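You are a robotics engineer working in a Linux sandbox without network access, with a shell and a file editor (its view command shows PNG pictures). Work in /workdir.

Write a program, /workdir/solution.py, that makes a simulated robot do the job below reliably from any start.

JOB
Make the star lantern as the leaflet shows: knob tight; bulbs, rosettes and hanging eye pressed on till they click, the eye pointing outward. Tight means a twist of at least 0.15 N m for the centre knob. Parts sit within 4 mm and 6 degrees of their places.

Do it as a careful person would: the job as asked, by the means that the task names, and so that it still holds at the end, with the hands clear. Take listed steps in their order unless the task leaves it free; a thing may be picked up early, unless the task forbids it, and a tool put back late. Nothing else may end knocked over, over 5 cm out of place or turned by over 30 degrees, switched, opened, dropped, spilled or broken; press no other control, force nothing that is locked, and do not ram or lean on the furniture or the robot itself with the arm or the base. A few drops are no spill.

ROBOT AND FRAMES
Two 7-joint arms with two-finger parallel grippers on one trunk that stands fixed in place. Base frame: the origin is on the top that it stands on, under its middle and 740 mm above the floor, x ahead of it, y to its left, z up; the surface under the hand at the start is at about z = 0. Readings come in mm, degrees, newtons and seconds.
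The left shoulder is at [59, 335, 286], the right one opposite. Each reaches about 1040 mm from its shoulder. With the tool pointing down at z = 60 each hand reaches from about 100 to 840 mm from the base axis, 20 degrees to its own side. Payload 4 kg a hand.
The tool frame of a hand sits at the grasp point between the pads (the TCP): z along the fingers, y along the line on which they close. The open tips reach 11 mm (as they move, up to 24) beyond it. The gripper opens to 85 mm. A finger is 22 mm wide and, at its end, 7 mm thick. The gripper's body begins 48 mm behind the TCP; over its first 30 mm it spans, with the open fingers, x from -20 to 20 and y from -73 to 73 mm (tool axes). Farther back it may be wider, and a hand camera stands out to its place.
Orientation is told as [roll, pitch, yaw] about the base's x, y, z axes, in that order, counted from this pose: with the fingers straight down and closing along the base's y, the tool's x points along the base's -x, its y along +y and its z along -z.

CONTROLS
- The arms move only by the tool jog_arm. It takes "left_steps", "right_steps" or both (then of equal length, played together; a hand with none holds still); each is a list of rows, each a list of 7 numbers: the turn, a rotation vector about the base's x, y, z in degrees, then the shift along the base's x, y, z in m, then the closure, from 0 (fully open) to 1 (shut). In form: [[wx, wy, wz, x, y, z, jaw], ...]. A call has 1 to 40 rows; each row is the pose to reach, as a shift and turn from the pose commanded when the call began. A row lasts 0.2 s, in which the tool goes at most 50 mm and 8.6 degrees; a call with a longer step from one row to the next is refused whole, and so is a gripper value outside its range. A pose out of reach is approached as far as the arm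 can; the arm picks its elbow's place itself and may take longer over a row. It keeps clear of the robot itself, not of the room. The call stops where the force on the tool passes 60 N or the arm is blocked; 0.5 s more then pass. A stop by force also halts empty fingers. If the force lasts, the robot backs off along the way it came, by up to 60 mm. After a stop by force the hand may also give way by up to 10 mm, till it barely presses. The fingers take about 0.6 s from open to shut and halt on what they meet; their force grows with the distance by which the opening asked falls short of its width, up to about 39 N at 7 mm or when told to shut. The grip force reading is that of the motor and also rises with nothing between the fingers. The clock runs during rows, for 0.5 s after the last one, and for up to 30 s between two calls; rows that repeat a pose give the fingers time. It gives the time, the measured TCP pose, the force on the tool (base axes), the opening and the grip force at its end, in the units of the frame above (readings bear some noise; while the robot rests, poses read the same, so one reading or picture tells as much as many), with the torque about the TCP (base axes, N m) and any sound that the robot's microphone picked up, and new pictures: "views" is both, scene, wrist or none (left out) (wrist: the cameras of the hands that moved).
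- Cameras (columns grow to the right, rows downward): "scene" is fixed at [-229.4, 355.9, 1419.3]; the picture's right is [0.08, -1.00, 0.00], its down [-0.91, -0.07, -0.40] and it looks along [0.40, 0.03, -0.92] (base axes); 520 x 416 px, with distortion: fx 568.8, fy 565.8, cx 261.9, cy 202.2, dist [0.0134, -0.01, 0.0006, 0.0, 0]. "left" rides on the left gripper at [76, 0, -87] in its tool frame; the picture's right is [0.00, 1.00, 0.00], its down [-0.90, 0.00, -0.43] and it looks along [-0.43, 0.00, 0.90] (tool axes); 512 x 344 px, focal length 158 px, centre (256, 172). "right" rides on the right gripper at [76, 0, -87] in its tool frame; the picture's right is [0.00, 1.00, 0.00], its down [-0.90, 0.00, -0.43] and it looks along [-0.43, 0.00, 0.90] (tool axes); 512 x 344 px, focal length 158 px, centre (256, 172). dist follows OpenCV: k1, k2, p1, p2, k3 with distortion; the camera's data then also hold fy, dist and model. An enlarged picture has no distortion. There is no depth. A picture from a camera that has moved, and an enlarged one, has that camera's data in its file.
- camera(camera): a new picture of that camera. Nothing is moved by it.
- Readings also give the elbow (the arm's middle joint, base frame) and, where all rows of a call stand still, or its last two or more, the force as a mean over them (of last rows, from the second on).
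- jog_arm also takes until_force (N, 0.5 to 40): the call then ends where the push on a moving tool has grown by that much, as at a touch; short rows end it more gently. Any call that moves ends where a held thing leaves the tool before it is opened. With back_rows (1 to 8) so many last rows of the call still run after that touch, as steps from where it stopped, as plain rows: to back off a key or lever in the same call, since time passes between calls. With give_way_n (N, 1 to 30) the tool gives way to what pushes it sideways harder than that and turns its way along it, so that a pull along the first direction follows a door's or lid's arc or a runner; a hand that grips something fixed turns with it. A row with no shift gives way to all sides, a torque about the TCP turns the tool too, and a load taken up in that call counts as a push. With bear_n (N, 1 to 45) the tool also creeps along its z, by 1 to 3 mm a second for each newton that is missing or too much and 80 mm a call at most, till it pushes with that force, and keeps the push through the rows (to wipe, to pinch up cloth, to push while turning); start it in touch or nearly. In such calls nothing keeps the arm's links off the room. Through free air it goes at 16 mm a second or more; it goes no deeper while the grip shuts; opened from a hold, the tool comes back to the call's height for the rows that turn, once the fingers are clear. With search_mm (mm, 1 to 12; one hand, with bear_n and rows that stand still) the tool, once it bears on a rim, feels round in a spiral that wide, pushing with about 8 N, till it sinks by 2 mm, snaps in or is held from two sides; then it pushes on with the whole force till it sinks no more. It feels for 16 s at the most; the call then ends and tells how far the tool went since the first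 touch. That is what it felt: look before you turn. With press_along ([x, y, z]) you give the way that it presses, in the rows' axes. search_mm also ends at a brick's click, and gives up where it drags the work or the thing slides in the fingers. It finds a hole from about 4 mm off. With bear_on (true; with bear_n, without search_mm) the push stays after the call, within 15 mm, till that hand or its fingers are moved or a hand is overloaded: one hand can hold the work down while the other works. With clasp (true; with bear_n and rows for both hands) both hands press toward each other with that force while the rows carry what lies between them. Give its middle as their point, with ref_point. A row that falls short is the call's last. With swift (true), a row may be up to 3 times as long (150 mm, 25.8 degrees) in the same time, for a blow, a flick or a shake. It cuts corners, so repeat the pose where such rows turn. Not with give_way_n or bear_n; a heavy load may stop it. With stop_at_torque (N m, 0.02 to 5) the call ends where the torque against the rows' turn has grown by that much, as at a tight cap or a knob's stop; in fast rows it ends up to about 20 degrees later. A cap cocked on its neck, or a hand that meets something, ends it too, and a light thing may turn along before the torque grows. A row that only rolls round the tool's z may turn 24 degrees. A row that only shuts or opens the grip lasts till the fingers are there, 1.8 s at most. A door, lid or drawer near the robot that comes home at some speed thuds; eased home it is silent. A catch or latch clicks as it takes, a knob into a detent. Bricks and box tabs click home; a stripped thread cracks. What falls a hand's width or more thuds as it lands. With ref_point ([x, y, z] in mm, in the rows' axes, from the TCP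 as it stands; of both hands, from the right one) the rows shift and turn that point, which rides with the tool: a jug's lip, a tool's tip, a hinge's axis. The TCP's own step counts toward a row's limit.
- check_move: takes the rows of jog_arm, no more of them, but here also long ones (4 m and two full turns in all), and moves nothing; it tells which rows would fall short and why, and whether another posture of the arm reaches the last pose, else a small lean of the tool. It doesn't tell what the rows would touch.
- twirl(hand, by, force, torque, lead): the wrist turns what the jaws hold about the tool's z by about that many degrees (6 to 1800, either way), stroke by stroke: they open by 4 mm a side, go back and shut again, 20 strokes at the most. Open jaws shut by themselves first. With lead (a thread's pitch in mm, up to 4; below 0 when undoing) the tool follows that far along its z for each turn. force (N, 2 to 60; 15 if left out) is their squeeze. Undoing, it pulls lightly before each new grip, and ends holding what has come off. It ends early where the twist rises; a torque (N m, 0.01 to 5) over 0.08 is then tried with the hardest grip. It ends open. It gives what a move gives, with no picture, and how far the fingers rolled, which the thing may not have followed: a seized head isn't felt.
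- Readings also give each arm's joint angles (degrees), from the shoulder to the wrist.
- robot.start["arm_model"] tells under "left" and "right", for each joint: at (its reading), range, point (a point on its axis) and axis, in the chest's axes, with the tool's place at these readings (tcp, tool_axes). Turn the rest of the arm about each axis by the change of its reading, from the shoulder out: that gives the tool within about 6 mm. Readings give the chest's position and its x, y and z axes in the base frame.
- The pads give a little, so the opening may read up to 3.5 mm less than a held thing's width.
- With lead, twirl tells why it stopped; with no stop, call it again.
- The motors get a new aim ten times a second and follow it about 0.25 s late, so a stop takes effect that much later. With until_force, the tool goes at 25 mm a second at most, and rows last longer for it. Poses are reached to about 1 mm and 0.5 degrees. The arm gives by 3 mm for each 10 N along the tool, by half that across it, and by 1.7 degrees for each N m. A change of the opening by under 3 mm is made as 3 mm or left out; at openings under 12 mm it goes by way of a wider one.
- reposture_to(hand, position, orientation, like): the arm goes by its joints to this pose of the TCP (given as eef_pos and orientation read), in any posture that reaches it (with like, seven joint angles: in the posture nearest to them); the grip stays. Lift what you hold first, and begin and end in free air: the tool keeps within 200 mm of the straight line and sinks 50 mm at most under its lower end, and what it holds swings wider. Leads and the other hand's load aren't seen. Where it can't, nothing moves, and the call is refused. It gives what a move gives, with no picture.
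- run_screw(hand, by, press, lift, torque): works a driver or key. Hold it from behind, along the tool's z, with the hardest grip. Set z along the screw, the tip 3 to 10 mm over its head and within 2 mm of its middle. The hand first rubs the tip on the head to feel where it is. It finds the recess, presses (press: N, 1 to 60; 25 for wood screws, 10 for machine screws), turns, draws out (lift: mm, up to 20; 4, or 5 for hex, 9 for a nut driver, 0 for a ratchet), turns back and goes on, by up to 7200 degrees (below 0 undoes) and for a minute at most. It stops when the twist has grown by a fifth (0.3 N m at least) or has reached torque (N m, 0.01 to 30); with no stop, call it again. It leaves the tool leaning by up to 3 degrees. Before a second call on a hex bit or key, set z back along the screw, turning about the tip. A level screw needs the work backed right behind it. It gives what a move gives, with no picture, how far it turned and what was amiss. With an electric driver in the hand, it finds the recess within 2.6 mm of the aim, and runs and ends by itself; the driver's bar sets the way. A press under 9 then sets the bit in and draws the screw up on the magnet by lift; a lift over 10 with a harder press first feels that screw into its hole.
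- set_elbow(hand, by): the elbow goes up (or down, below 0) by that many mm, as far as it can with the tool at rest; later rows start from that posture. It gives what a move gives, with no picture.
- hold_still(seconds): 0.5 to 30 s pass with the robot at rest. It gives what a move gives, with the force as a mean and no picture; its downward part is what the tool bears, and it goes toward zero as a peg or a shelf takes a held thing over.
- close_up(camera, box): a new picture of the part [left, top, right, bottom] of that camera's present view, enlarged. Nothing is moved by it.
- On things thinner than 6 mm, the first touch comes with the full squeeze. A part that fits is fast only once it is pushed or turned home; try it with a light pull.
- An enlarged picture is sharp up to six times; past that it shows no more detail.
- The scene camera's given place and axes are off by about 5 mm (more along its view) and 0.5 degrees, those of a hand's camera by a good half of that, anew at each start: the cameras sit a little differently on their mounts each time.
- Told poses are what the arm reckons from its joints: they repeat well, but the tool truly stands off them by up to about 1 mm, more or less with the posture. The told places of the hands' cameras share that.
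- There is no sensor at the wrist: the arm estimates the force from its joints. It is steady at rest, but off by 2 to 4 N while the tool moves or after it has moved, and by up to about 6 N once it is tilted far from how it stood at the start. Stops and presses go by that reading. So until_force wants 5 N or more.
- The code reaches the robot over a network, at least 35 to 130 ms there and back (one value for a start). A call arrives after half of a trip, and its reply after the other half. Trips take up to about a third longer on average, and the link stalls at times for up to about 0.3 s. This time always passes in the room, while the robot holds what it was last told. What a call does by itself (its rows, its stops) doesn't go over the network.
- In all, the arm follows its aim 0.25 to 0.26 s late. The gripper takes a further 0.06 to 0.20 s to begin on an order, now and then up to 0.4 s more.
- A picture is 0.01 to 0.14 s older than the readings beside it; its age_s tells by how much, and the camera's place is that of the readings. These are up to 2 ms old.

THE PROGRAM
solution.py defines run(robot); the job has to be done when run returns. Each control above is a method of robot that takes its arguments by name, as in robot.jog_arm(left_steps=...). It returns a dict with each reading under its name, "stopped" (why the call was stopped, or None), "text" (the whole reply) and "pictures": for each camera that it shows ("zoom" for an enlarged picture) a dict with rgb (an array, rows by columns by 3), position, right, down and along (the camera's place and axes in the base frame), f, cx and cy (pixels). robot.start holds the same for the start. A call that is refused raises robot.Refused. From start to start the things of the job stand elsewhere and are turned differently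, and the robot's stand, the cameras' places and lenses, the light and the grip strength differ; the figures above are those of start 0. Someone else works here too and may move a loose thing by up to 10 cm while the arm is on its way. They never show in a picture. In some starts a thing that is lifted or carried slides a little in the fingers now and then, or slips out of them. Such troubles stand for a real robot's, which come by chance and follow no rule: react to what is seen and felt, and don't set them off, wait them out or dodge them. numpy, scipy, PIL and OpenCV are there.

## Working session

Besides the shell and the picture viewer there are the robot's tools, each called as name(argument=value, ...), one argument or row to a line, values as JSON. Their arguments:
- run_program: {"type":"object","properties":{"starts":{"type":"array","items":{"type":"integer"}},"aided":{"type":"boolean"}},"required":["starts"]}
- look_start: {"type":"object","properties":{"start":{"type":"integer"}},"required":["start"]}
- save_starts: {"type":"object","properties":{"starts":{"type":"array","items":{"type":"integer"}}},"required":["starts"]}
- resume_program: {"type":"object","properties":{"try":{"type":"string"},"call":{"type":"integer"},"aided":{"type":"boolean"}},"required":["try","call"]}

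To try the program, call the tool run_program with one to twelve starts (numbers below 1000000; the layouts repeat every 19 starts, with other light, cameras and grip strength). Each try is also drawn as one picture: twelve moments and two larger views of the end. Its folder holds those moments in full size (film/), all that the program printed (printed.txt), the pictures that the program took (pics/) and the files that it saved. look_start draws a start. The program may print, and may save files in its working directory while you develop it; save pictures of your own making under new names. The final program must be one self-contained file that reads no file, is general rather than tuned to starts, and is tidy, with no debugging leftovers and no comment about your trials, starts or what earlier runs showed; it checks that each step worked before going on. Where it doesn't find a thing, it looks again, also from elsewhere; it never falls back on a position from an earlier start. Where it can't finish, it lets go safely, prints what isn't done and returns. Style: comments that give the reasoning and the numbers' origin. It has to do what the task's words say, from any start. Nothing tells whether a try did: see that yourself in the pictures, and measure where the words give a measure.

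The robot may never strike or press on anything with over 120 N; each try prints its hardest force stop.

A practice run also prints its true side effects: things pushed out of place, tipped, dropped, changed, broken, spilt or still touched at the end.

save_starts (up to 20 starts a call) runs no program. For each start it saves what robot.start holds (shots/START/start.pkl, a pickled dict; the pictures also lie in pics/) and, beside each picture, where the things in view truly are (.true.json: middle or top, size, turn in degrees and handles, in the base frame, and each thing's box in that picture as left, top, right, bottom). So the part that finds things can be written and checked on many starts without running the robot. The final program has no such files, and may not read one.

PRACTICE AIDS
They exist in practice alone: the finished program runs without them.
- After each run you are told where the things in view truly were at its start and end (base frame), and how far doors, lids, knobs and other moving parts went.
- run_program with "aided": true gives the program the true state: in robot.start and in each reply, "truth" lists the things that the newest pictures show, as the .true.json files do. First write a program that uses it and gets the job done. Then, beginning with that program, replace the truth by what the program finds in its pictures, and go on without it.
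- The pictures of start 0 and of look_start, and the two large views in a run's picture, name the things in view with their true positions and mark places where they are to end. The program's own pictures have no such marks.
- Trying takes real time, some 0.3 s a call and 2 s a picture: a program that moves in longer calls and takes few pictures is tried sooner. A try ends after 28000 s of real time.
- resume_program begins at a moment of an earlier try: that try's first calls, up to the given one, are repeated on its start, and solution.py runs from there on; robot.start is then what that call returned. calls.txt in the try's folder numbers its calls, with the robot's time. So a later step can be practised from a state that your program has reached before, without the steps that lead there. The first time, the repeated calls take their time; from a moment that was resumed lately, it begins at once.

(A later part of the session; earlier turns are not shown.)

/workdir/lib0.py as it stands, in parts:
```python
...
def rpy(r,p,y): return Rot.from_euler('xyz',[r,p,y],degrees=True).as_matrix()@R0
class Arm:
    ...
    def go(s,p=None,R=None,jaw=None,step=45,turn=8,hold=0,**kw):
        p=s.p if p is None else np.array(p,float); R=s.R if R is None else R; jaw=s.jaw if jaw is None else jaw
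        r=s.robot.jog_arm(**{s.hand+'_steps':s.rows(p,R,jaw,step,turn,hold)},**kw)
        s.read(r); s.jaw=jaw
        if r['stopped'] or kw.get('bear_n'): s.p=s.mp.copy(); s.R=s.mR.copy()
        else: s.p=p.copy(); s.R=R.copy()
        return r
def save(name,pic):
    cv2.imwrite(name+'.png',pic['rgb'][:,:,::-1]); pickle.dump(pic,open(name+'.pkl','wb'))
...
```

run_program(
  starts=[15],
  aided=true,
)

```text
start 15: the program ran to its end; ended at 8 s after 7 calls; force stops 0; side effects: none; picture: runs/003_start15/film.png
truly, at the start (base frame, mm): yellow star point middle [284.0, 196.0, 11.0], turned -89.0 degrees; red star point middle [536.0, 226.0, 11.0], turned -80.0 degrees; green star point middle [460.0, 344.0, 11.0], turned -90.0 degrees; green star point middle [414.0, 212.0, 11.0], turned -91.0 degrees; red star point middle [304.0, 354.0, 11.0], turned -74.0 degrees; centre flower middle [630.0, -466.0, 7.0], turned -105.0 degrees; fairy bulb middle [147.0, -219.0, 9.0], turned 46.0 degrees; fairy bulb middle [276.0, -231.0, 9.0], turned -71.0 degrees; fairy bulb middle [633.0, -362.0, 9.0], turned -29.0 degrees; fairy bulb middle [201.0, -310.0, 9.0], turned -1.0 degrees; fairy bulb middle [274.0, -353.0, 9.0], turned 129.0 degrees; white rosette middle [196.0, -379.0, 11.0], turned -48.0 degrees; white rosette middle [494.0, -295.0, 11.0], turned 125.0 degrees; white rosette middle [389.0, -372.0, 11.0], turned -28.0 degrees; white rosette middle [696.0, -334.0, 11.0], turned 166.0 degrees; white rosette middle [410.0, -246.0, 11.0], turned -139.0 degrees
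truly, at the end (base frame, mm): yellow star point middle [284.0, 196.0, 11.0], turned -89.0 degrees; red star point middle [536.0, 226.0, 11.0], turned -80.0 degrees; green star point middle [460.0, 344.0, 11.0], turned -90.0 degrees; green star point middle [414.0, 212.0, 11.0], turned -91.0 degrees; red star point middle [304.0, 354.0, 11.0], turned -74.0 degrees; centre flower middle [630.0, -466.0, 7.0], turned -105.0 degrees; fairy bulb middle [147.0, -219.0, 9.0], turned 46.0 degrees; fairy bulb middle [276.0, -231.0, 9.0], turned -71.0 degrees; fairy bulb middle [633.0, -362.0, 9.0], turned -29.0 degrees; fairy bulb middle [201.0, -310.0, 9.0], turned -1.0 degrees; fairy bulb middle [274.0, -353.0, 9.0], turned 129.0 degrees; white rosette middle [196.0, -379.0, 11.0], turned -48.0 degrees; white rosette middle [494.0, -295.0, 11.0], turned 125.0 degrees; white rosette middle [389.0, -372.0, 11.0], turned -28.0 degrees; white rosette middle [696.0, -334.0, 11.0], turned 166.0 degrees; white rosette middle [410.0, -246.0, 11.0], turned -139.0 degrees
 61.9, 95.5]
left_elbow: [152.0, 258.0, 690.2]
right_eef_pos: [414.0, -349.5, 299.4]
right_orientation: [0.1, -0.1, 0.1]
right_force: [0.2, 1.2, 0.0]
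right_moment: [-0.09, 0.03, 0.01]
right_gripper_width: 85.3
right_finger_force: 0.1
right_joint angles: [-59.3, 22.4, -76.6, 98.5, 22.3, 77.0, 158.6]
right_elbow: [130.0, -468.0, 677.0]
left joints allow a turn about the tool's z of: [80.0, -280.0]
chest position: [-0.1, 0.1, 285.8]
chest axes: [[1.0, 0.0, 0.0], [0.0, 1.0, 0.0], [0.0, 0.0, 1.0]]
{'position': array([318.2, -19.8, 357.1]), 'right': array([-2.5e-03,  1.0e+00, -7.0e-04]), 'down': array([0.4934, 0.0019, 0.8698]), 'along': array([ 0.8698,  0.0018, -0.4934]), 'f': 315.9, 'cx': 252.0, 'cy': 224.0, 'age_s': 0.045, 'rgb': (344, 512, 3)}
{'position': array([318.1, -19.7, 357.1]), 'right': array([-2.4e-03,  1.0e+00, -9.0e-04]), 'down': array([0.4932, 0.002 , 0.87  ]), 'along': array([ 0.87  ,  0.0017, -0.4932]), 'f': 315.9, 'cx': 252.0, 'cy': 84.0, 'age_s': 0.051, 'rgb': (344, 512, 3)}
--- 
time_s: 5.3
left_eef_pos: [480.2, -20.3, 220.5]
left_orientation: [0.2, -60.0, -0.4]
left_force: [2.5, 1.3, 0.2]
left_moment: [-0.19, 0.4, -0.59]
left_gripper_width: 85.3
left_finger_force: 0.0
left_joint angles: [58.2, 32.2, -11.2, 117.2, 94.7, 58.3, 37.0]
left_elbow: [181.9, 142.8, 642.1]
right_eef_pos: [414.0, -349.5, 299.5]
right_orientation: [0.1, -0.1, 0.1]
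right_force: [0.2, 1.2, -0.2]
right_moment: [-0.09, 0.04, 0.02]
right_gripper_width: 85.3
right_finger_force: 0.0
right_joint angles: [-59.3, 22.4, -76.6, 98.5, 22.3, 77.0, 158.6]
right_elbow: [130.0, -468.0, 677.0]
left joints allow a turn about the tool's z of: [130.0, -210.0]
chest position: [-0.1, 0.1, 285.8]
chest axes: [[1.0, 0.0, 0.0], [0.0, 1.0, 0.0], [0.0, 0.0, 1.0]]
--- 
time_s: 7.5
left_eef_pos: [440.3, -20.3, 160.0]
left_orientation: [-0.2, 0.0, -0.2]
left_force: [-0.4, 0.8, 1.1]
left_moment: [-0.14, 0.01, 0.12]
left_gripper_width: 85.3
left_finger_force: 0.0
left_joint angles: [17.6, 43.6, -44.8, 83.6, 32.0, 65.9, 112.6]
left_elbow: [336.1, 250.1, 594.0]
right_eef_pos: [414.0, -349.5, 299.5]
right_orientation: [0.1, -0.1, 0.1]
right_force: [0.3, 1.2, 0.0]
right_moment: [-0.1, 0.05, 0.02]
right_gripper_width: 85.3
right_finger_force: 0.1
right_joint angles: [-59.4, 22.4, -76.6, 98.5, 22.3, 76.9, 158.6]
right_elbow: [130.0, -468.0, 677.0]
left joints allow a turn about the tool's z of: [80.0, -360.0]
chest position: [-0.1, 0.1, 285.8]
chest axes: [[1.0, 0.0, 0.0], [0.0, 1.0, 0.0], [0.0, 0.0, 1.0]]
```

```bash
cd /workdir; ls runs/003_start15 runs/003_start15/*/; cat runs/003_start15/calls.txt; head -c 1500 runs/003_start15/printed.txt
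```

```text
runs/003_start15:
a.pkl
a.png
b.pkl
b.png
c.pkl
c.png
calls.txt
film
film.png
pics
printed.txt
solution.py
z0.pkl
z0.png
z1.pkl
z1.png
z_scene.pkl
z_scene.png

runs/003_start15/film/:
00_0s.png
01_0s.png
02_3s.png
03_3s.png
04_3s.png
05_5s.png
06_5s.png
07_8s.png
08_8s.png
09_8s.png
10_8s.png
11_8s.png

runs/003_start15/pics/:
000_left.json
000_left.png
000_right.json
000_right.png
000_scene.json
000_scene.png
001_zoom.json
001_zoom.png
003_left.json
003_left.png
003_scene.json
003_scene.png
004_zoom.json
004_zoom.png
005_zoom.json
005_zoom.png
006_left.json
006_left.png
006_scene.json
006_scene.png
007_left.json
007_left.png
007_scene.json
007_scene.png
1 0.1 s close_up
2 1.6 s jog_arm
3 3.2 s jog_arm
4 3.4 s close_up
5 3.5 s close_up
6 5.3 s jog_arm
7 7.5 s jog_arm
--- 
2.08 times; it has an f, cx and cy of its own
{'position': array([ 145.7, -937. ,  524.3]), 'right': array([ 0.9338, -0.3578,  0.    ]), 'down': array([-0.1622, -0.4235, -0.8913]), 'along': array([ 0.3189,  0.8323, -0.4535]), 'f': 1074.7, 'cx': 67.0, 'cy': 296.6, 'age_s': 0.04, 'rgb': (417, 520, 3)}
--- 
time_s: 1.6
left_eef_pos: [450.0, 94.7, 247.5]
left_orientation: [0.0, 0.0, 0.0]
left_force: [0.0, 0.0, 0.1]
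left_moment: [0.01, -0.01, 0.0]
left_gripper_width: 85.3
left_finger_force: 0.1
left_joint angles: [11.2, 25.9, -29.6, 88.2, 13.3, 69.4, 137.0]
left_elbow: [239.0, 300.9, 665.9]
right_eef_pos: [413.7, -350.3, 299.6]
right_orientation: [0.3, -0.1, 0.2]
right_force: [-0.4, 1.6, -0.4]
right_moment: [-0.13, -0.04, 0.01]
right_gripper_width: 85.3
right_finger_force: 0.0
right_joint angles: [-59.7, 22.5, -76.7, 98.5, 22.2, 76.9, 158.9]
right_elbow: [128.9, -469.0, 677.0]
right joints allow a turn about the tool's z of: [350.0, -60.0]
chest position: [-0.1, 0.1, 285.8]
chest axes: [[1.0, 0.0, 0.0], [0.0, 1.0, 0.0], [0.0, 0.0, 1.0]]
--- 
time_s: 3.2
left_eef_pos: [430.9, -19.7, 330.1]
left_orientation: [0.1, -34.9, 0.2]
left_force: [1.8, 0.4, 1.1]
left_moment: [-0.19, 0.47, -0.25]
left_gripper_width: 85.3
left_finger_force: 0.1
left_joint angles: [41.1, 16.6, -26.0, 95.0, 44.9, 61.9, 95.5]
left_elbow: [152.0, 258.0, 690.2]
right_eef_pos: [414.0, -349.5, 299.4]
right_orientation: [0.1, -0.1, 0.1]
right_force: [0.2, 1.2, 0.0]
right_moment: [-0.09, 0.03, 0.01]
right_gripper_
```

View /workdir/runs/003_start15/film.png

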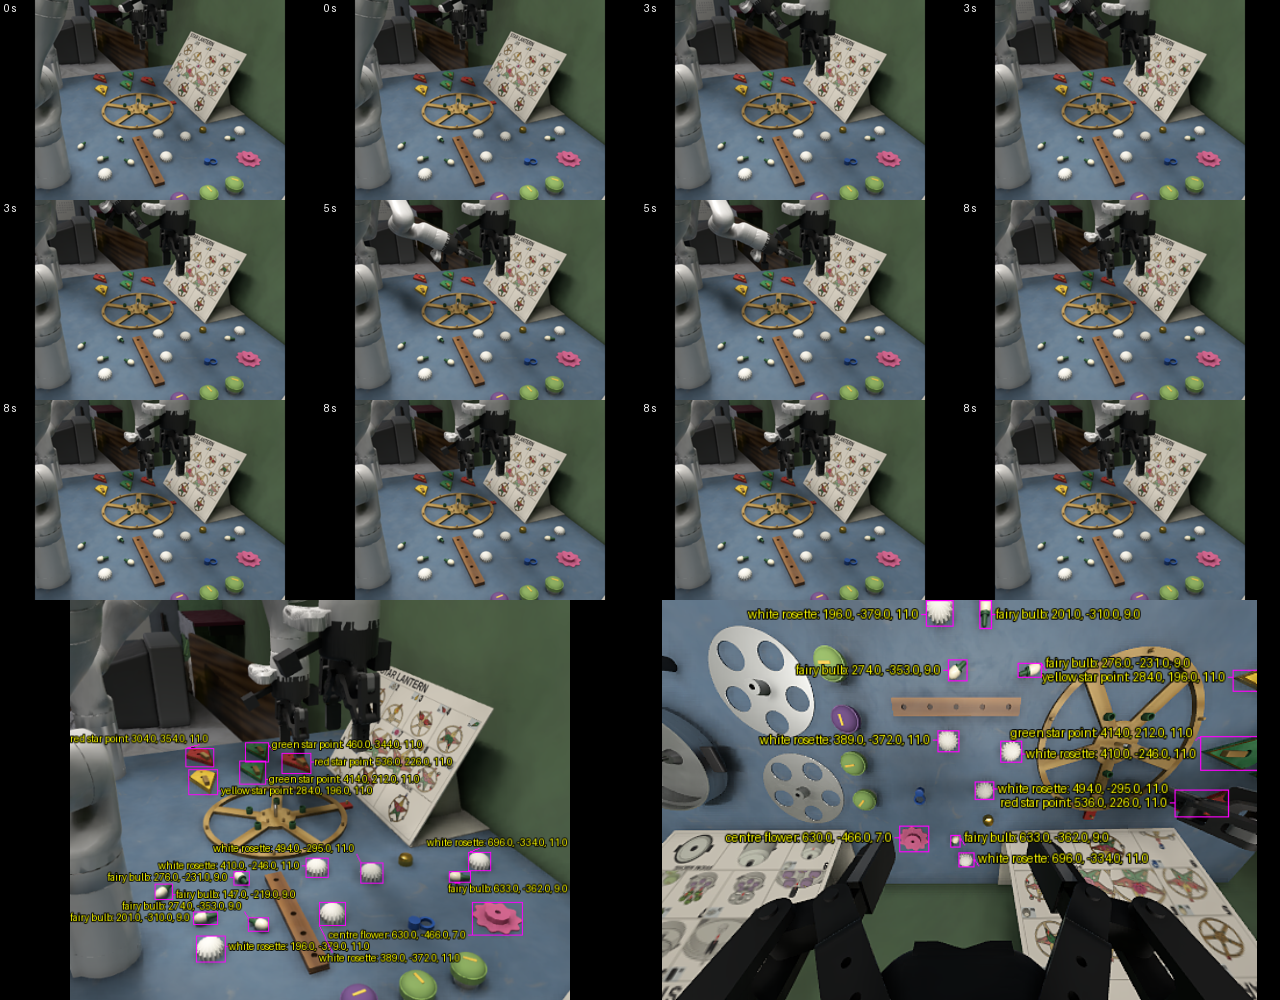

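```bash
cd /workdir; python3 -c "
import cv2,numpy as np
d='runs/003_start15/'
a=[cv2.rotate(cv2.imread(d+n+'.png'),cv2.ROTATE_180) for n in ['a','z0','z1','b']]
m=np.vstack([np.hstack(a[:2]),np.hstack(a[2:])])
cv2.imwrite('v/t.png',cv2.resize(m,None,fx=1.5,fy=1.5,interpolation=cv2.INTER_CUBIC))
"
```

```text
(no output)
```

View /workdir/v/t.png

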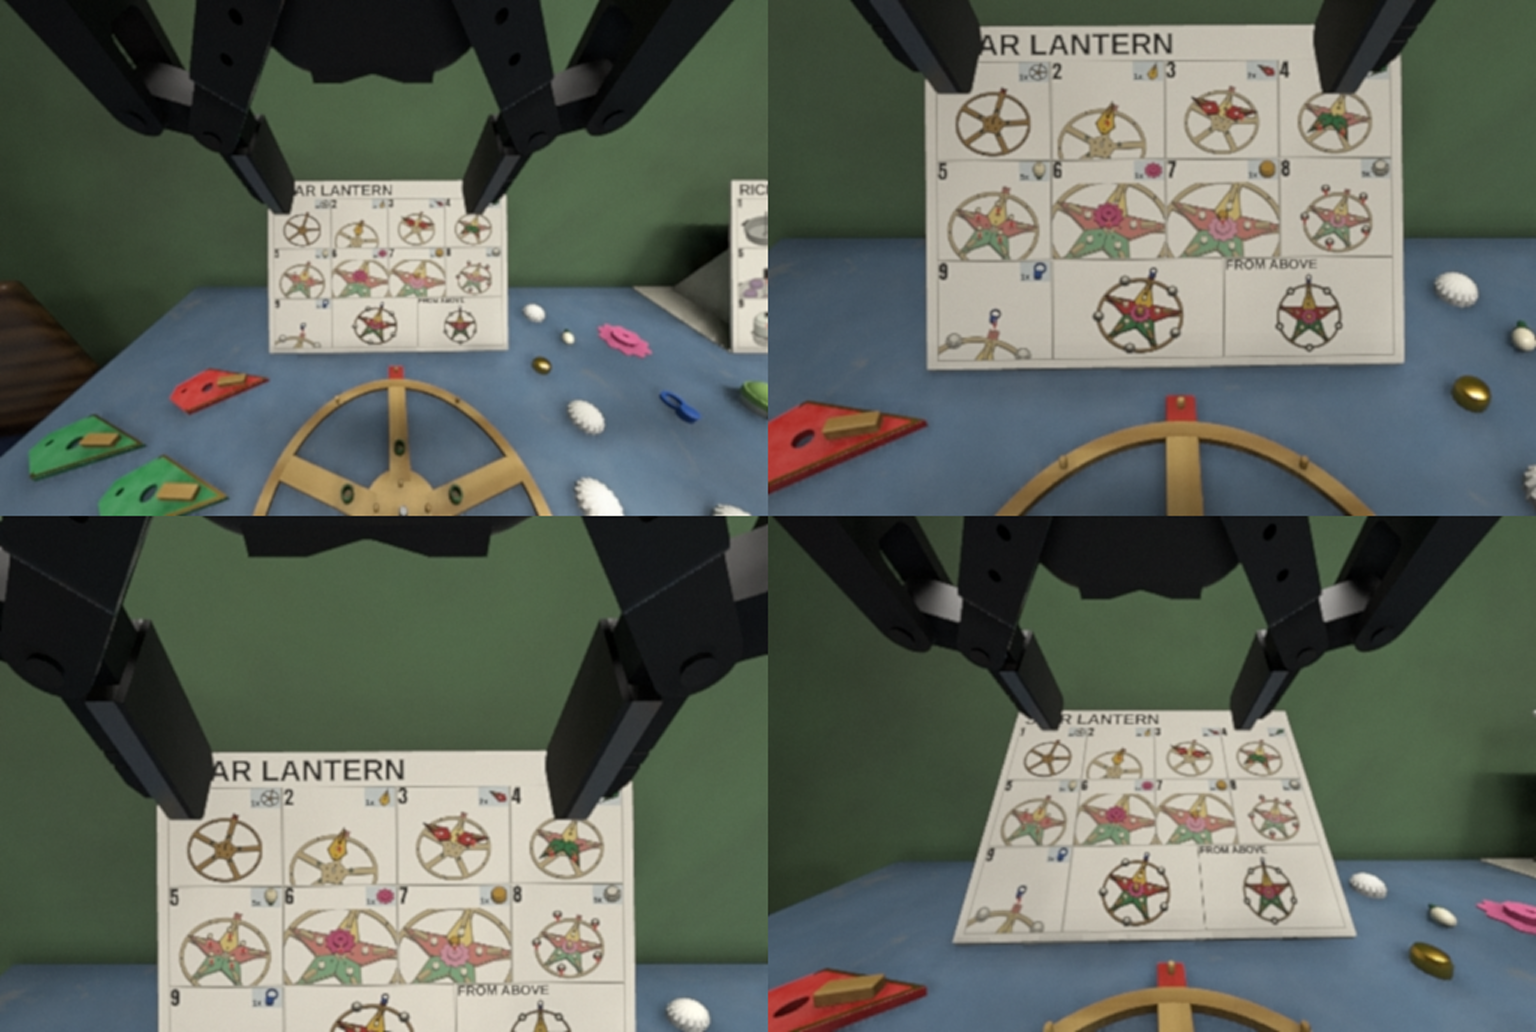

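```bash
cd /workdir; cat >> lib0.py <<'E'
def proj(pic,P):
    d=np.asarray(P,float)-pic['position']; z=d@pic['along']
    return np.stack([pic['cx']+pic['f']*(d@pic['right'])/z, pic['cy']+pic['f']*(d@pic['down'])/z],-1)
CAM_T=np.array([76.,0,-87]); 
def campose(p,R):
    return dict(position=p+R@CAM_T,right=R@[0,1,0],down=R@[-0.9026,0,-0.4305],along=R@[-0.4305,0,0.9026],f=158.,cx=256.,cy=172.)
def zoom(arm,P,k=6,name=None):
    u,v=proj(campose(arm.mp,arm.mR),P); w,h=512/k,344/k
    l=min(max(u-w/2,0),512-w); t=min(max(v-h/2,0),344-h)
    pic=arm.robot.close_up(camera=arm.hand,box=[int(l),int(t),int(l+w),int(t+h)])['pictures']['zoom']
    if name: save(name,pic)
    return pic
E
cat > ex1.py <<'E'
def run(robot):
    L=Arm(robot,'left'); Rr=Arm(robot,'right')
    r=Rr.go([414,-450,300])
    r=L.go([520,-20,300],rpy(0,-33,0),views='wrist',hold=2); save('a',r['pictures']['left'])
    for j in range(3):
      for i in range(3):
        b=[128+85*i,66+57*j,128+85*(i+1),66+57*(j+1)]
        r=robot.close_up(camera='left',box=b); save(f'z{j}{i}',r['pictures']['zoom'])
    r=L.go([380,-20,130],rpy(0,0,0),views='wrist',hold=2); save('w',r['pictures']['left'])
    zoom(L,[380,-20,15],3,'w1')
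    r=L.go([330,-20,80],rpy(0,-30,0),views='wrist',hold=2); save('w2',r['pictures']['left'])
    zoom(L,[380,-20,15],3,'w3')
    zoom(L,[530,-20,15],6,'w4')
    r=L.go([300,196,120],rpy(0,0,0),views='wrist',hold=2); 
    zoom(L,[284,196,10],3,'p1')
    r=L.go([240,196,70],rpy(0,-30,0),views='wrist',hold=2); 
    zoom(L,[284,196,10],2.5,'p2')
    r=L.go([300,300,250],rpy(0,0,0))
    for n,P in dict(bulb=[201,-310,9],bulb2=[276,-231,9],ros=[389,-372,11],flower=[630,-466,7],eye=[527,-420,8],knob=[580,-290,10],rack=[335,-330,10]).items():
        P=np.array(P,float)
        Rr.go(P+[10,0,70],rpy(0,0,0),hold=2); zoom(Rr,P,4,n+'1')
        Rr.go(P+[-20,0,60],rpy(0,-30,0),hold=2); zoom(Rr,P,4,n+'2')
        Rr.go(P+[0,0,130],rpy(0,0,0))
E
cat lib0.py ex1.py > solution.py
```

```text
(no output)
```

run_program(
  starts=[15],
)

```text
start 15: the program ran to its end; ended at 56 s after 56 calls; force stops 0; side effects: none; picture: runs/004_start15/film.png
truly, at the start (base frame, mm): yellow star point middle [284.0, 196.0, 11.0], turned -89.0 degrees; red star point middle [536.0, 226.0, 11.0], turned -80.0 degrees; green star point middle [460.0, 344.0, 11.0], turned -90.0 degrees; green star point middle [414.0, 212.0, 11.0], turned -91.0 degrees; red star point middle [304.0, 354.0, 11.0], turned -74.0 degrees; centre flower middle [630.0, -466.0, 7.0], turned -105.0 degrees; fairy bulb middle [147.0, -219.0, 9.0], turned 46.0 degrees; fairy bulb middle [276.0, -231.0, 9.0], turned -71.0 degrees; fairy bulb middle [633.0, -362.0, 9.0], turned -29.0 degrees; fairy bulb middle [201.0, -310.0, 9.0], turned -1.0 degrees; fairy bulb middle [274.0, -353.0, 9.0], turned 129.0 degrees; white rosette middle [196.0, -379.0, 11.0], turned -48.0 degrees; white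 rosette middle [494.0, -295.0, 11.0], turned 125.0 degrees; white rosette middle [389.0, -372.0, 11.0], turned -28.0 degrees; white rosette middle [696.0, -334.0, 11.0], turned 166.0 degrees; white rosette middle [410.0, -246.0, 11.0], turned -139.0 degrees
truly, at the end (base frame, mm): yellow star point middle [284.0, 196.0, 11.0], turned -89.0 degrees; red star point middle [536.0, 226.0, 11.0], turned -80.0 degrees; green star point middle [460.0, 344.0, 11.0], turned -90.0 degrees; green star point middle [414.0, 212.0, 11.0], turned -91.0 degrees; red star point middle [304.0, 354.0, 11.0], turned -74.0 degrees; centre flower middle [630.0, -466.0, 7.0], turned -105.0 degrees; fairy bulb middle [147.0, -219.0, 9.0], turned 46.0 degrees; fairy bulb middle [276.0, -231.0, 9.0], turned -71.0 degrees; fairy bulb middle [633.0, -362.0, 9.0], turned -29.0 degrees; fairy bulb middle [201.0, -310.0, 9.0], turned -1.0 degrees; fairy bulb middle [274.0, -353.0, 9.0], turned 129.0 degrees; white rosette middle [196.0, -379.0, 11.0], turned -48.0 degrees; white rosette middle [494.0, -295.0, 11.0], turned 125.0 degrees; white rosette middle [389.0, -372.0, 11.0], turned -28.0 degrees; white rosette middle [696.0, -334.0, 11.0], turned 166.0 degrees; white rosette middle [410.0, -246.0, 11.0], turned -139.0 degrees
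```

```bash
cd /workdir; cat > mont.py <<'E'
import cv2,numpy as np,sys,glob,os
def mont(files,cols,out='v/t.png',size=(512,344),rot=False,label=True):
    a=[]
    for f in files:
        im=cv2.imread(f) if isinstance(f,str) else f
        if rot: im=cv2.rotate(im,cv2.ROTATE_180)
        im=cv2.resize(im,size,interpolation=cv2.INTER_AREA if im.shape[1]>size[0] else cv2.INTER_CUBIC)
        if label and isinstance(f,str): cv2.putText(im,os.path.basename(f)[:-4],(3,14),0,0.5,(0,255,255),1)
        a.append(im)
    while len(a)%cols: a.append(a[0]*0)
    cv2.imwrite(out,np.vstack([np.hstack(a[i:i+cols]) for i in range(0,len(a),cols)]))
if __name__=='__main__':
    d=sys.argv[1]; cols=int(sys.argv[2]); w=int(os.environ.get('W',512))
    fs=[]
    for n in sys.argv[3:]: fs+=sorted(glob.glob(f'{d}/{n}.png'))
    mont(fs,cols,out=os.environ.get('O','v/t.png'),size=(w,w*344//512),rot=bool(os.environ.get('ROT')))
E
ROT=1 python3 mont.py runs/004_start15 3 z22 z21 z20 z12 z11 z10 z02 z01 z00
O=v/t2.png ROT=1 python3 mont.py runs/004_start15 3 w w1 w2 w3 w4 p1 p2 rack1 rack2
O=v/t3.png W=384 ROT=1 python3 mont.py runs/004_start15 4 bulb1 bulb2 bulb21 bulb22 ros? flower? eye? knob?
```

```text
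(no output)
```

View /workdir/v/t.png

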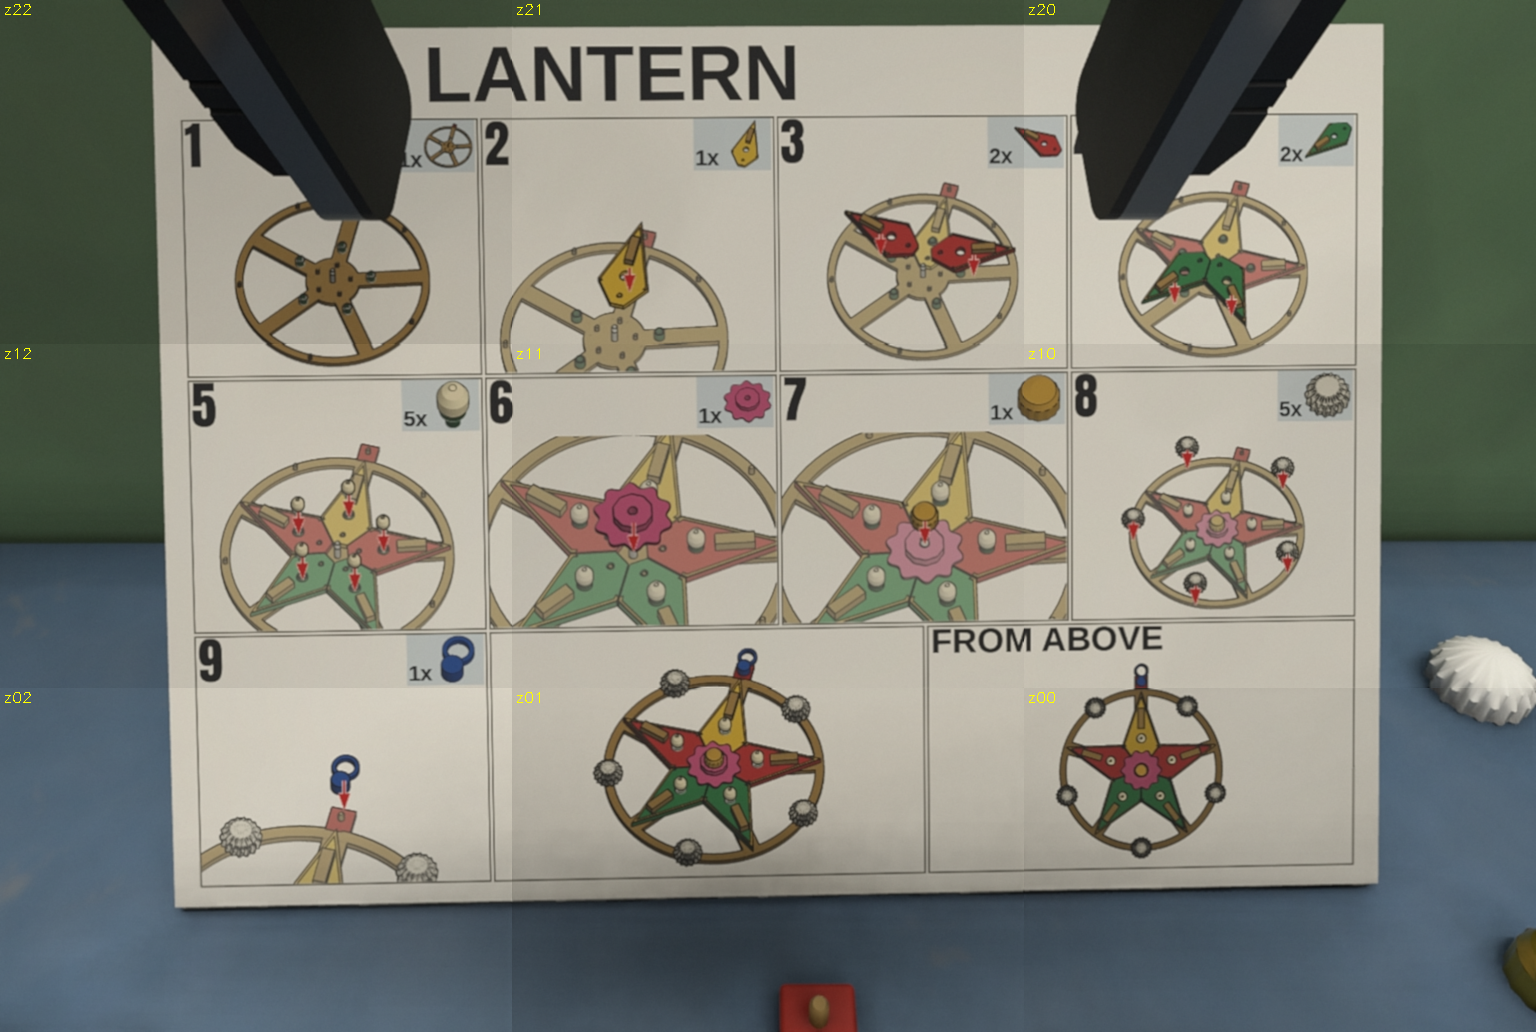

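View /workdir/v/t2.png

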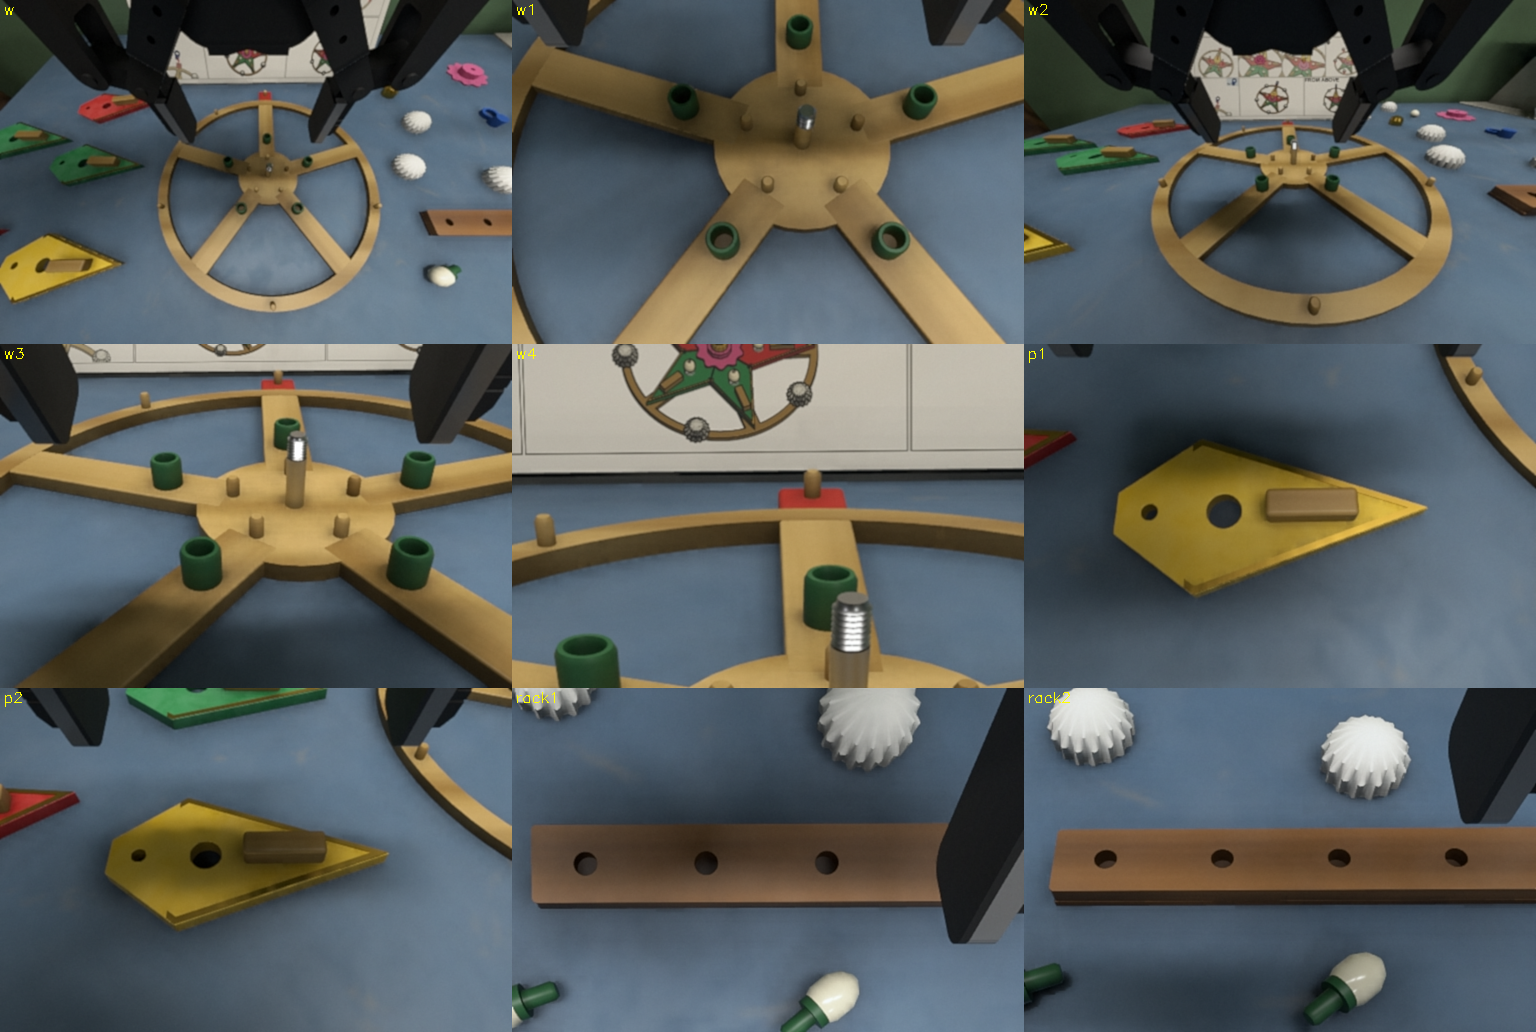

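View /workdir/v/t3.png

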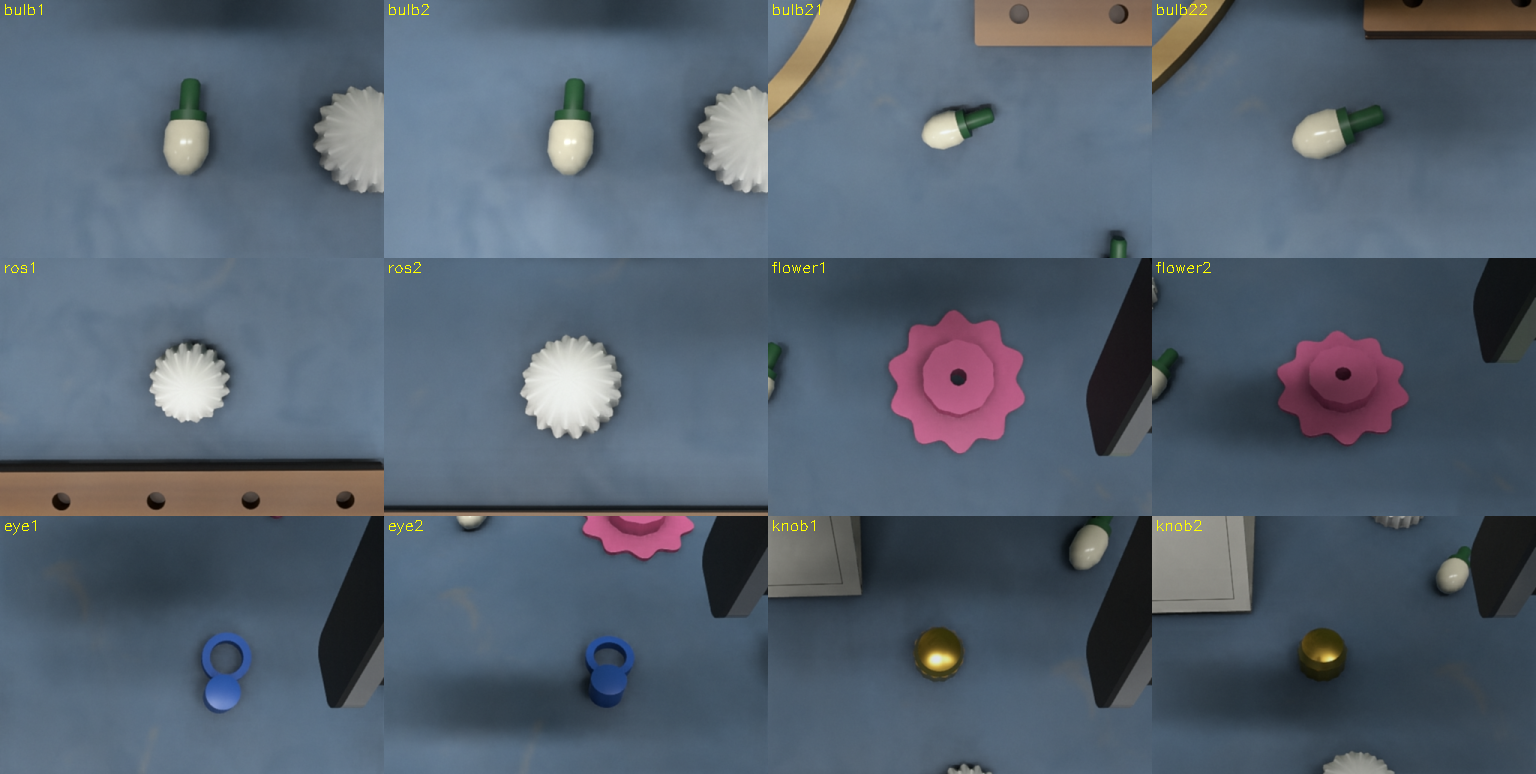

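```bash
cd /workdir
cat > ex1.py <<'E'
def run(robot):
    lg=open('log.txt','w')
    def P(*a): print(*a,file=lg,flush=True)
    L=Arm(robot,'left'); Rr=Arm(robot,'right')
    r=Rr.go([414,-450,300])
    C=np.array([400,-28,10.])
    r=robot.check_move(left_steps=[[0,0,-90,0,0,0,0],[0,0,-170,0,0,0,0],[0,0,90,0,0,0,0],[0,0,170,0,0,0,0],[0,0,0,.5,0,0,0]]); P(r)
    n=0
    for yaw in [0,60,120,180,240]:
        for pitch,h in [(0,75),(-30,45)]:
            R=rpy(0,pitch,yaw)
            p=C+[0,0,h]+(R@[-1,0,0])*(10 if pitch==0 else -10)
            r=L.go(p,R,hold=2,views='wrist'); P(r['text']); P([t for t in r['truth']])
            save(f'f{n}',r['pictures']['left'])
            zoom(L,C,2.5,f'g{n}'); n+=1
    r=L.go(C+[0,0,200],rpy(0,0,180),hold=2,views='wrist'); save('top',r['pictures']['left'])
    S=np.array([284,196,10.])
    r=L.go(S+[0,0,200],rpy(0,0,180))
    n=0
    for yaw in [180,90,270]:
        for pitch,h in [(0,75),(-35,45)]:
            R=rpy(0,pitch,yaw)
            p=S+[0,0,h]+(R@[-1,0,0])*(20 if pitch==0 else -10)
            r=L.go(p,R,hold=2); zoom(L,S,2.2,f's{n}'); n+=1
        L.go(S+[0,0,100],rpy(0,0,yaw))
    for nm,Q in dict(bulb=[276,-231,9],ros=[494,-295,11],flower=[630,-466,7],eye=[531,-436,8],knob=[583,-290,10]).items():
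        Q=np.array(Q,float); n=0
        for yaw,pitch in [(-90,0),(-90,-40),(-170,0),(-170,-40)]:
            if nm in('ros','knob') and pitch and yaw==-170: continue
            R=rpy(0,pitch,yaw)
            Rr.go(Q+[0,0,100],R)
            r=Rr.go(Q+[0,0,50]+(R@[-1,0,0])*(20 if pitch==0 else -10),R,hold=2,views='wrist' if n==0 else 'none'); 
            if n==0: P(nm,r['truth'])
            zoom(Rr,Q,5,f'{nm}{n}'); n+=1
        Rr.go(Q+[0,0,130],rpy(0,0,-130))
E
cat lib0.py ex1.py > solution.py
```

```text
(no output)
```

run_program(
  starts=[15],
  aided=true,
)

```text
start 15: the program ran to its end; ended at 137 s after 98 calls; force stops 0; side effects: none; picture: runs/005_start15/film.png
truly, at the start (base frame, mm): yellow star point middle [284.0, 196.0, 11.0], turned -89.0 degrees; red star point middle [536.0, 226.0, 11.0], turned -80.0 degrees; green star point middle [460.0, 344.0, 11.0], turned -90.0 degrees; green star point middle [414.0, 212.0, 11.0], turned -91.0 degrees; red star point middle [304.0, 354.0, 11.0], turned -74.0 degrees; centre flower middle [630.0, -466.0, 7.0], turned -105.0 degrees; fairy bulb middle [147.0, -219.0, 9.0], turned 46.0 degrees; fairy bulb middle [276.0, -231.0, 9.0], turned -71.0 degrees; fairy bulb middle [633.0, -362.0, 9.0], turned -29.0 degrees; fairy bulb middle [201.0, -310.0, 9.0], turned -1.0 degrees; fairy bulb middle [274.0, -353.0, 9.0], turned 129.0 degrees; white rosette middle [196.0, -379.0, 11.0], turned -48.0 degrees; white rosette middle [494.0, -295.0, 11.0], turned 125.0 degrees; white rosette middle [389.0, -372.0, 11.0], turned -28.0 degrees; white rosette middle [696.0, -334.0, 11.0], turned 166.0 degrees; white rosette middle [410.0, -246.0, 11.0], turned -139.0 degrees
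truly, at the end (base frame, mm): yellow star point middle [284.0, 196.0, 11.0], turned -89.0 degrees; red star point middle [536.0, 226.0, 11.0], turned -80.0 degrees; green star point middle [460.0, 344.0, 11.0], turned -90.0 degrees; green star point middle [414.0, 212.0, 11.0], turned -91.0 degrees; red star point middle [304.0, 354.0, 11.0], turned -74.0 degrees; centre flower middle [630.0, -466.0, 7.0], turned -105.0 degrees; fairy bulb middle [147.0, -219.0, 9.0], turned 46.0 degrees; fairy bulb middle [276.0, -231.0, 9.0], turned -71.0 degrees; fairy bulb middle [633.0, -362.0, 9.0], turned -29.0 degrees; fairy bulb middle [201.0, -310.0, 9.0], turned -1.0 degrees; fairy bulb middle [274.0, -353.0, 9.0], turned 129.0 degrees; white rosette middle [196.0, -379.0, 11.0], turned -48.0 degrees; white rosette middle [494.0, -295.0, 11.0], turned 125.0 degrees; white rosette middle [389.0, -372.0, 11.0], turned -28.0 degrees; white rosette middle [696.0, -334.0, 11.0], turned 166.0 degrees; white rosette middle [410.0, -246.0, 11.0], turned -139.0 degrees
```

```bash
cd /workdir; head -c 2500 runs/005_start15/log.txt; echo; echo ....; grep -o "'name': '[a-z ]*'" runs/005_start15/log.txt | sort | uniq -c; grep -o "{'name': '\(centre knob\|[a-z ]*eye\|[a-z ]*frame\|[a-z ]*rack\)[^}]*}" runs/005_start15/log.txt | sort -u | cut -c1-200| awk '!s[$2 $3]++'; grep -E "left_joint|allow|left_ori|short" runs/005_start15/log.txt | cut -c1-200 | tail -32; python3 mont.py runs/005_start15 3 g0 g1 g3 g5 g6 g9 s0 s1 s3
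```

```text
{'stopped': None, 'text': 'left hand would fall short: row 2, 3, 5 (row 2: joint 6, 7 at its end (1 is at the shoulder); short by 2.0 mm and 82.0 degrees; no clear posture reaches the last pose from here)', 'left hand would fall short': 'row 2, 3, 5 (row 2: joint 6, 7 at its end (1 is at the shoulder); short by 2.0 mm and 82.0 degrees; no clear posture reaches the last pose from here)', 'truth': [{'name': 'yellow star point', 'centre': [284.0, 196.0, 11.0], 'size': [134.0, 69.0, 21.0], 'yaw': -89.0, 'tilt': 0, 'foot_top_z': [0.0, 21.0]}, {'name': 'red star point', 'centre': [536.0, 226.0, 11.0], 'size': [134.0, 69.0, 21.0], 'yaw': -80.0, 'tilt': 0, 'foot_top_z': [0.0, 21.0]}, {'name': 'green star point', 'centre': [460.0, 344.0, 11.0], 'size': [134.0, 69.0, 21.0], 'yaw': -90.0, 'tilt': 0, 'foot_top_z': [0.0, 21.0]}, {'name': 'green star point', 'centre': [414.0, 212.0, 11.0], 'size': [134.0, 69.0, 21.0], 'yaw': -91.0, 'tilt': 0, 'foot_top_z': [0.0, 21.0]}, {'name': 'red star point', 'centre': [304.0, 354.0, 11.0], 'size': [134.0, 69.0, 21.0], 'yaw': -74.0, 'tilt': 0, 'foot_top_z': [0.0, 21.0]}, {'name': 'centre flower', 'centre': [630.0, -466.0, 7.0], 'size': [70.0, 74.0, 13.0], 'yaw': -105.0, 'tilt': 0, 'foot_top_z': [0.0, 13.0]}, {'name': 'fairy bulb', 'centre': [147.0, -219.0, 9.0], 'size': [17.0, 17.0, 36.0], 'yaw': 46.0, 'tilt': 90, 'foot_top_z': [0.0, 17.0]}, {'name': 'fairy bulb', 'centre': [276.0, -231.0, 9.0], 'size': [17.0, 17.0, 36.0], 'yaw': -71.0, 'tilt': 90, 'foot_top_z': [0.0, 17.0]}, {'name': 'fairy bulb', 'centre': [633.0, -362.0, 9.0], 'size': [17.0, 17.0, 36.0], 'yaw': -29.0, 'tilt': 90, 'foot_top_z': [0.0, 17.0]}, {'name': 'fairy bulb', 'centre': [201.0, -310.0, 9.0], 'size': [17.0, 17.0, 36.0], 'yaw': -1.0, 'tilt': 90, 'foot_top_z': [0.0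, 17.0]}, {'name': 'fairy bulb', 'centre': [274.0, -353.0, 9.0], 'size': [17.0, 17.0, 36.0], 'yaw': 129.0, 'tilt': 90, 'foot_top_z': [0.0, 17.0]}, {'name': 'white rosette', 'centre': [196.0, -379.0, 11.0], 'size': [36.0, 36.0, 22.0], 'yaw': -48.0, 'tilt': 0, 'foot_top_z': [0.0, 22.0]}, {'name': 'white rosette', 'centre': [494.0, -295.0, 11.0], 'size': [36.0, 36.0, 22.0], 'yaw': 125.0, 'tilt': 0, 'foot_top_z': [0.0, 22.0]}, {'name': 'white rosette', 'centre': [389.0, -372.0, 11.0], 'size': [36.0, 36.0, 22.0], 'yaw': -28.0, 'tilt': 0, 'foot_top_z': [0.0, 22.0]}, {'name': 'white rosette', 'centre': [696.0, -334.0, 11.0], 'size': [36.0, 36.0, 22.0], 'yaw': 166.0, 'tilt': 0, 'foot_top_z': [0.0, 22.0]}, {'nam
....
     16 'name': 'centre flower'
     80 'name': 'fairy bulb'
     32 'name': 'green star point'
     32 'name': 'red star point'
     80 'name': 'white rosette'
     16 'name': 'yellow star point'
{'stopped': None, 'text': 'left hand would fall short: row 2, 3, 5 (row 2: joint 6, 7 at its end (1 is at the shoulder); short by 2.0 mm and 82.0 degrees; no clear posture reaches the last pose from h
left_orientation: [0.0, 0.0, 0.0]
left_joint angles: [30.2, 43.0, -25.0, 92.3, 22.2, 49.7, 116.2]
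left joints allow a turn about the tool's z of: [90.0, -360.0]
left_orientation: [-0.1, -30.0, -0.1]
left_joint angles: [80.8, 42.2, 24.7, 116.7, 46.6, 14.3, 71.7]
left joints allow a turn about the tool's z of: [130.0, -260.0]
left_orientation: [-0.1, -0.2, 59.9]
left_joint angles: [44.7, 39.0, -1.0, 95.0, 1.2, 46.0, 73.9]
left joints allow a turn about the tool's z of: [150.0, -300.0]
left_orientation: [0.1, -29.8, 59.8]
left_joint angles: [70.0, 53.5, 13.7, 81.5, 16.3, 62.4, 50.2]
left joints allow a turn about the tool's z of: [150.0, -280.0]
left_orientation: [0.0, 0.0, 120.0]
left_joint angles: [55.8, 38.7, 15.3, 97.1, -13.3, 46.0, 25.6]
left joints allow a turn about the tool's z of: [210.0, -240.0]
left_orientation: [0.0, -30.1, 120.1]
left_joint angles: [55.3, 64.4, 14.5, 55.0, -5.9, 90.9, 15.8]
left joints allow a turn about the tool's z of: [180.0, -220.0]
left_orientation: [-0.1, 0.2, -179.9]
left_joint angles: [64.1, 40.3, 26.6, 96.7, -22.6, 48.3, -27.8]
left joints allow a turn about the tool's z of: [270.0, -180.0]
left_orientation: [0.1, -30.1, 179.9]
left_joint angles: [43.3, 59.9, 17.5, 66.7, -30.1, 84.0, -19.6]
left joints allow a turn about the tool's z of: [250.0, -170.0]
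left_orientation: [0.2, -0.1, -120.1]
left_joint angles: [72.7, 44.8, 41.8, 95.0, -35.5, 54.1, -77.6]
left joints allow a turn about the tool's z of: [330.0, -120.0]
left_orientation: [0.0, -29.9, -119.9]
left_joint angles: [40.6, 46.7, 21.0, 101.7, -59.2, 55.3, -40.8]
left joints allow a turn about the tool's z of: [320.0, -140.0]
```

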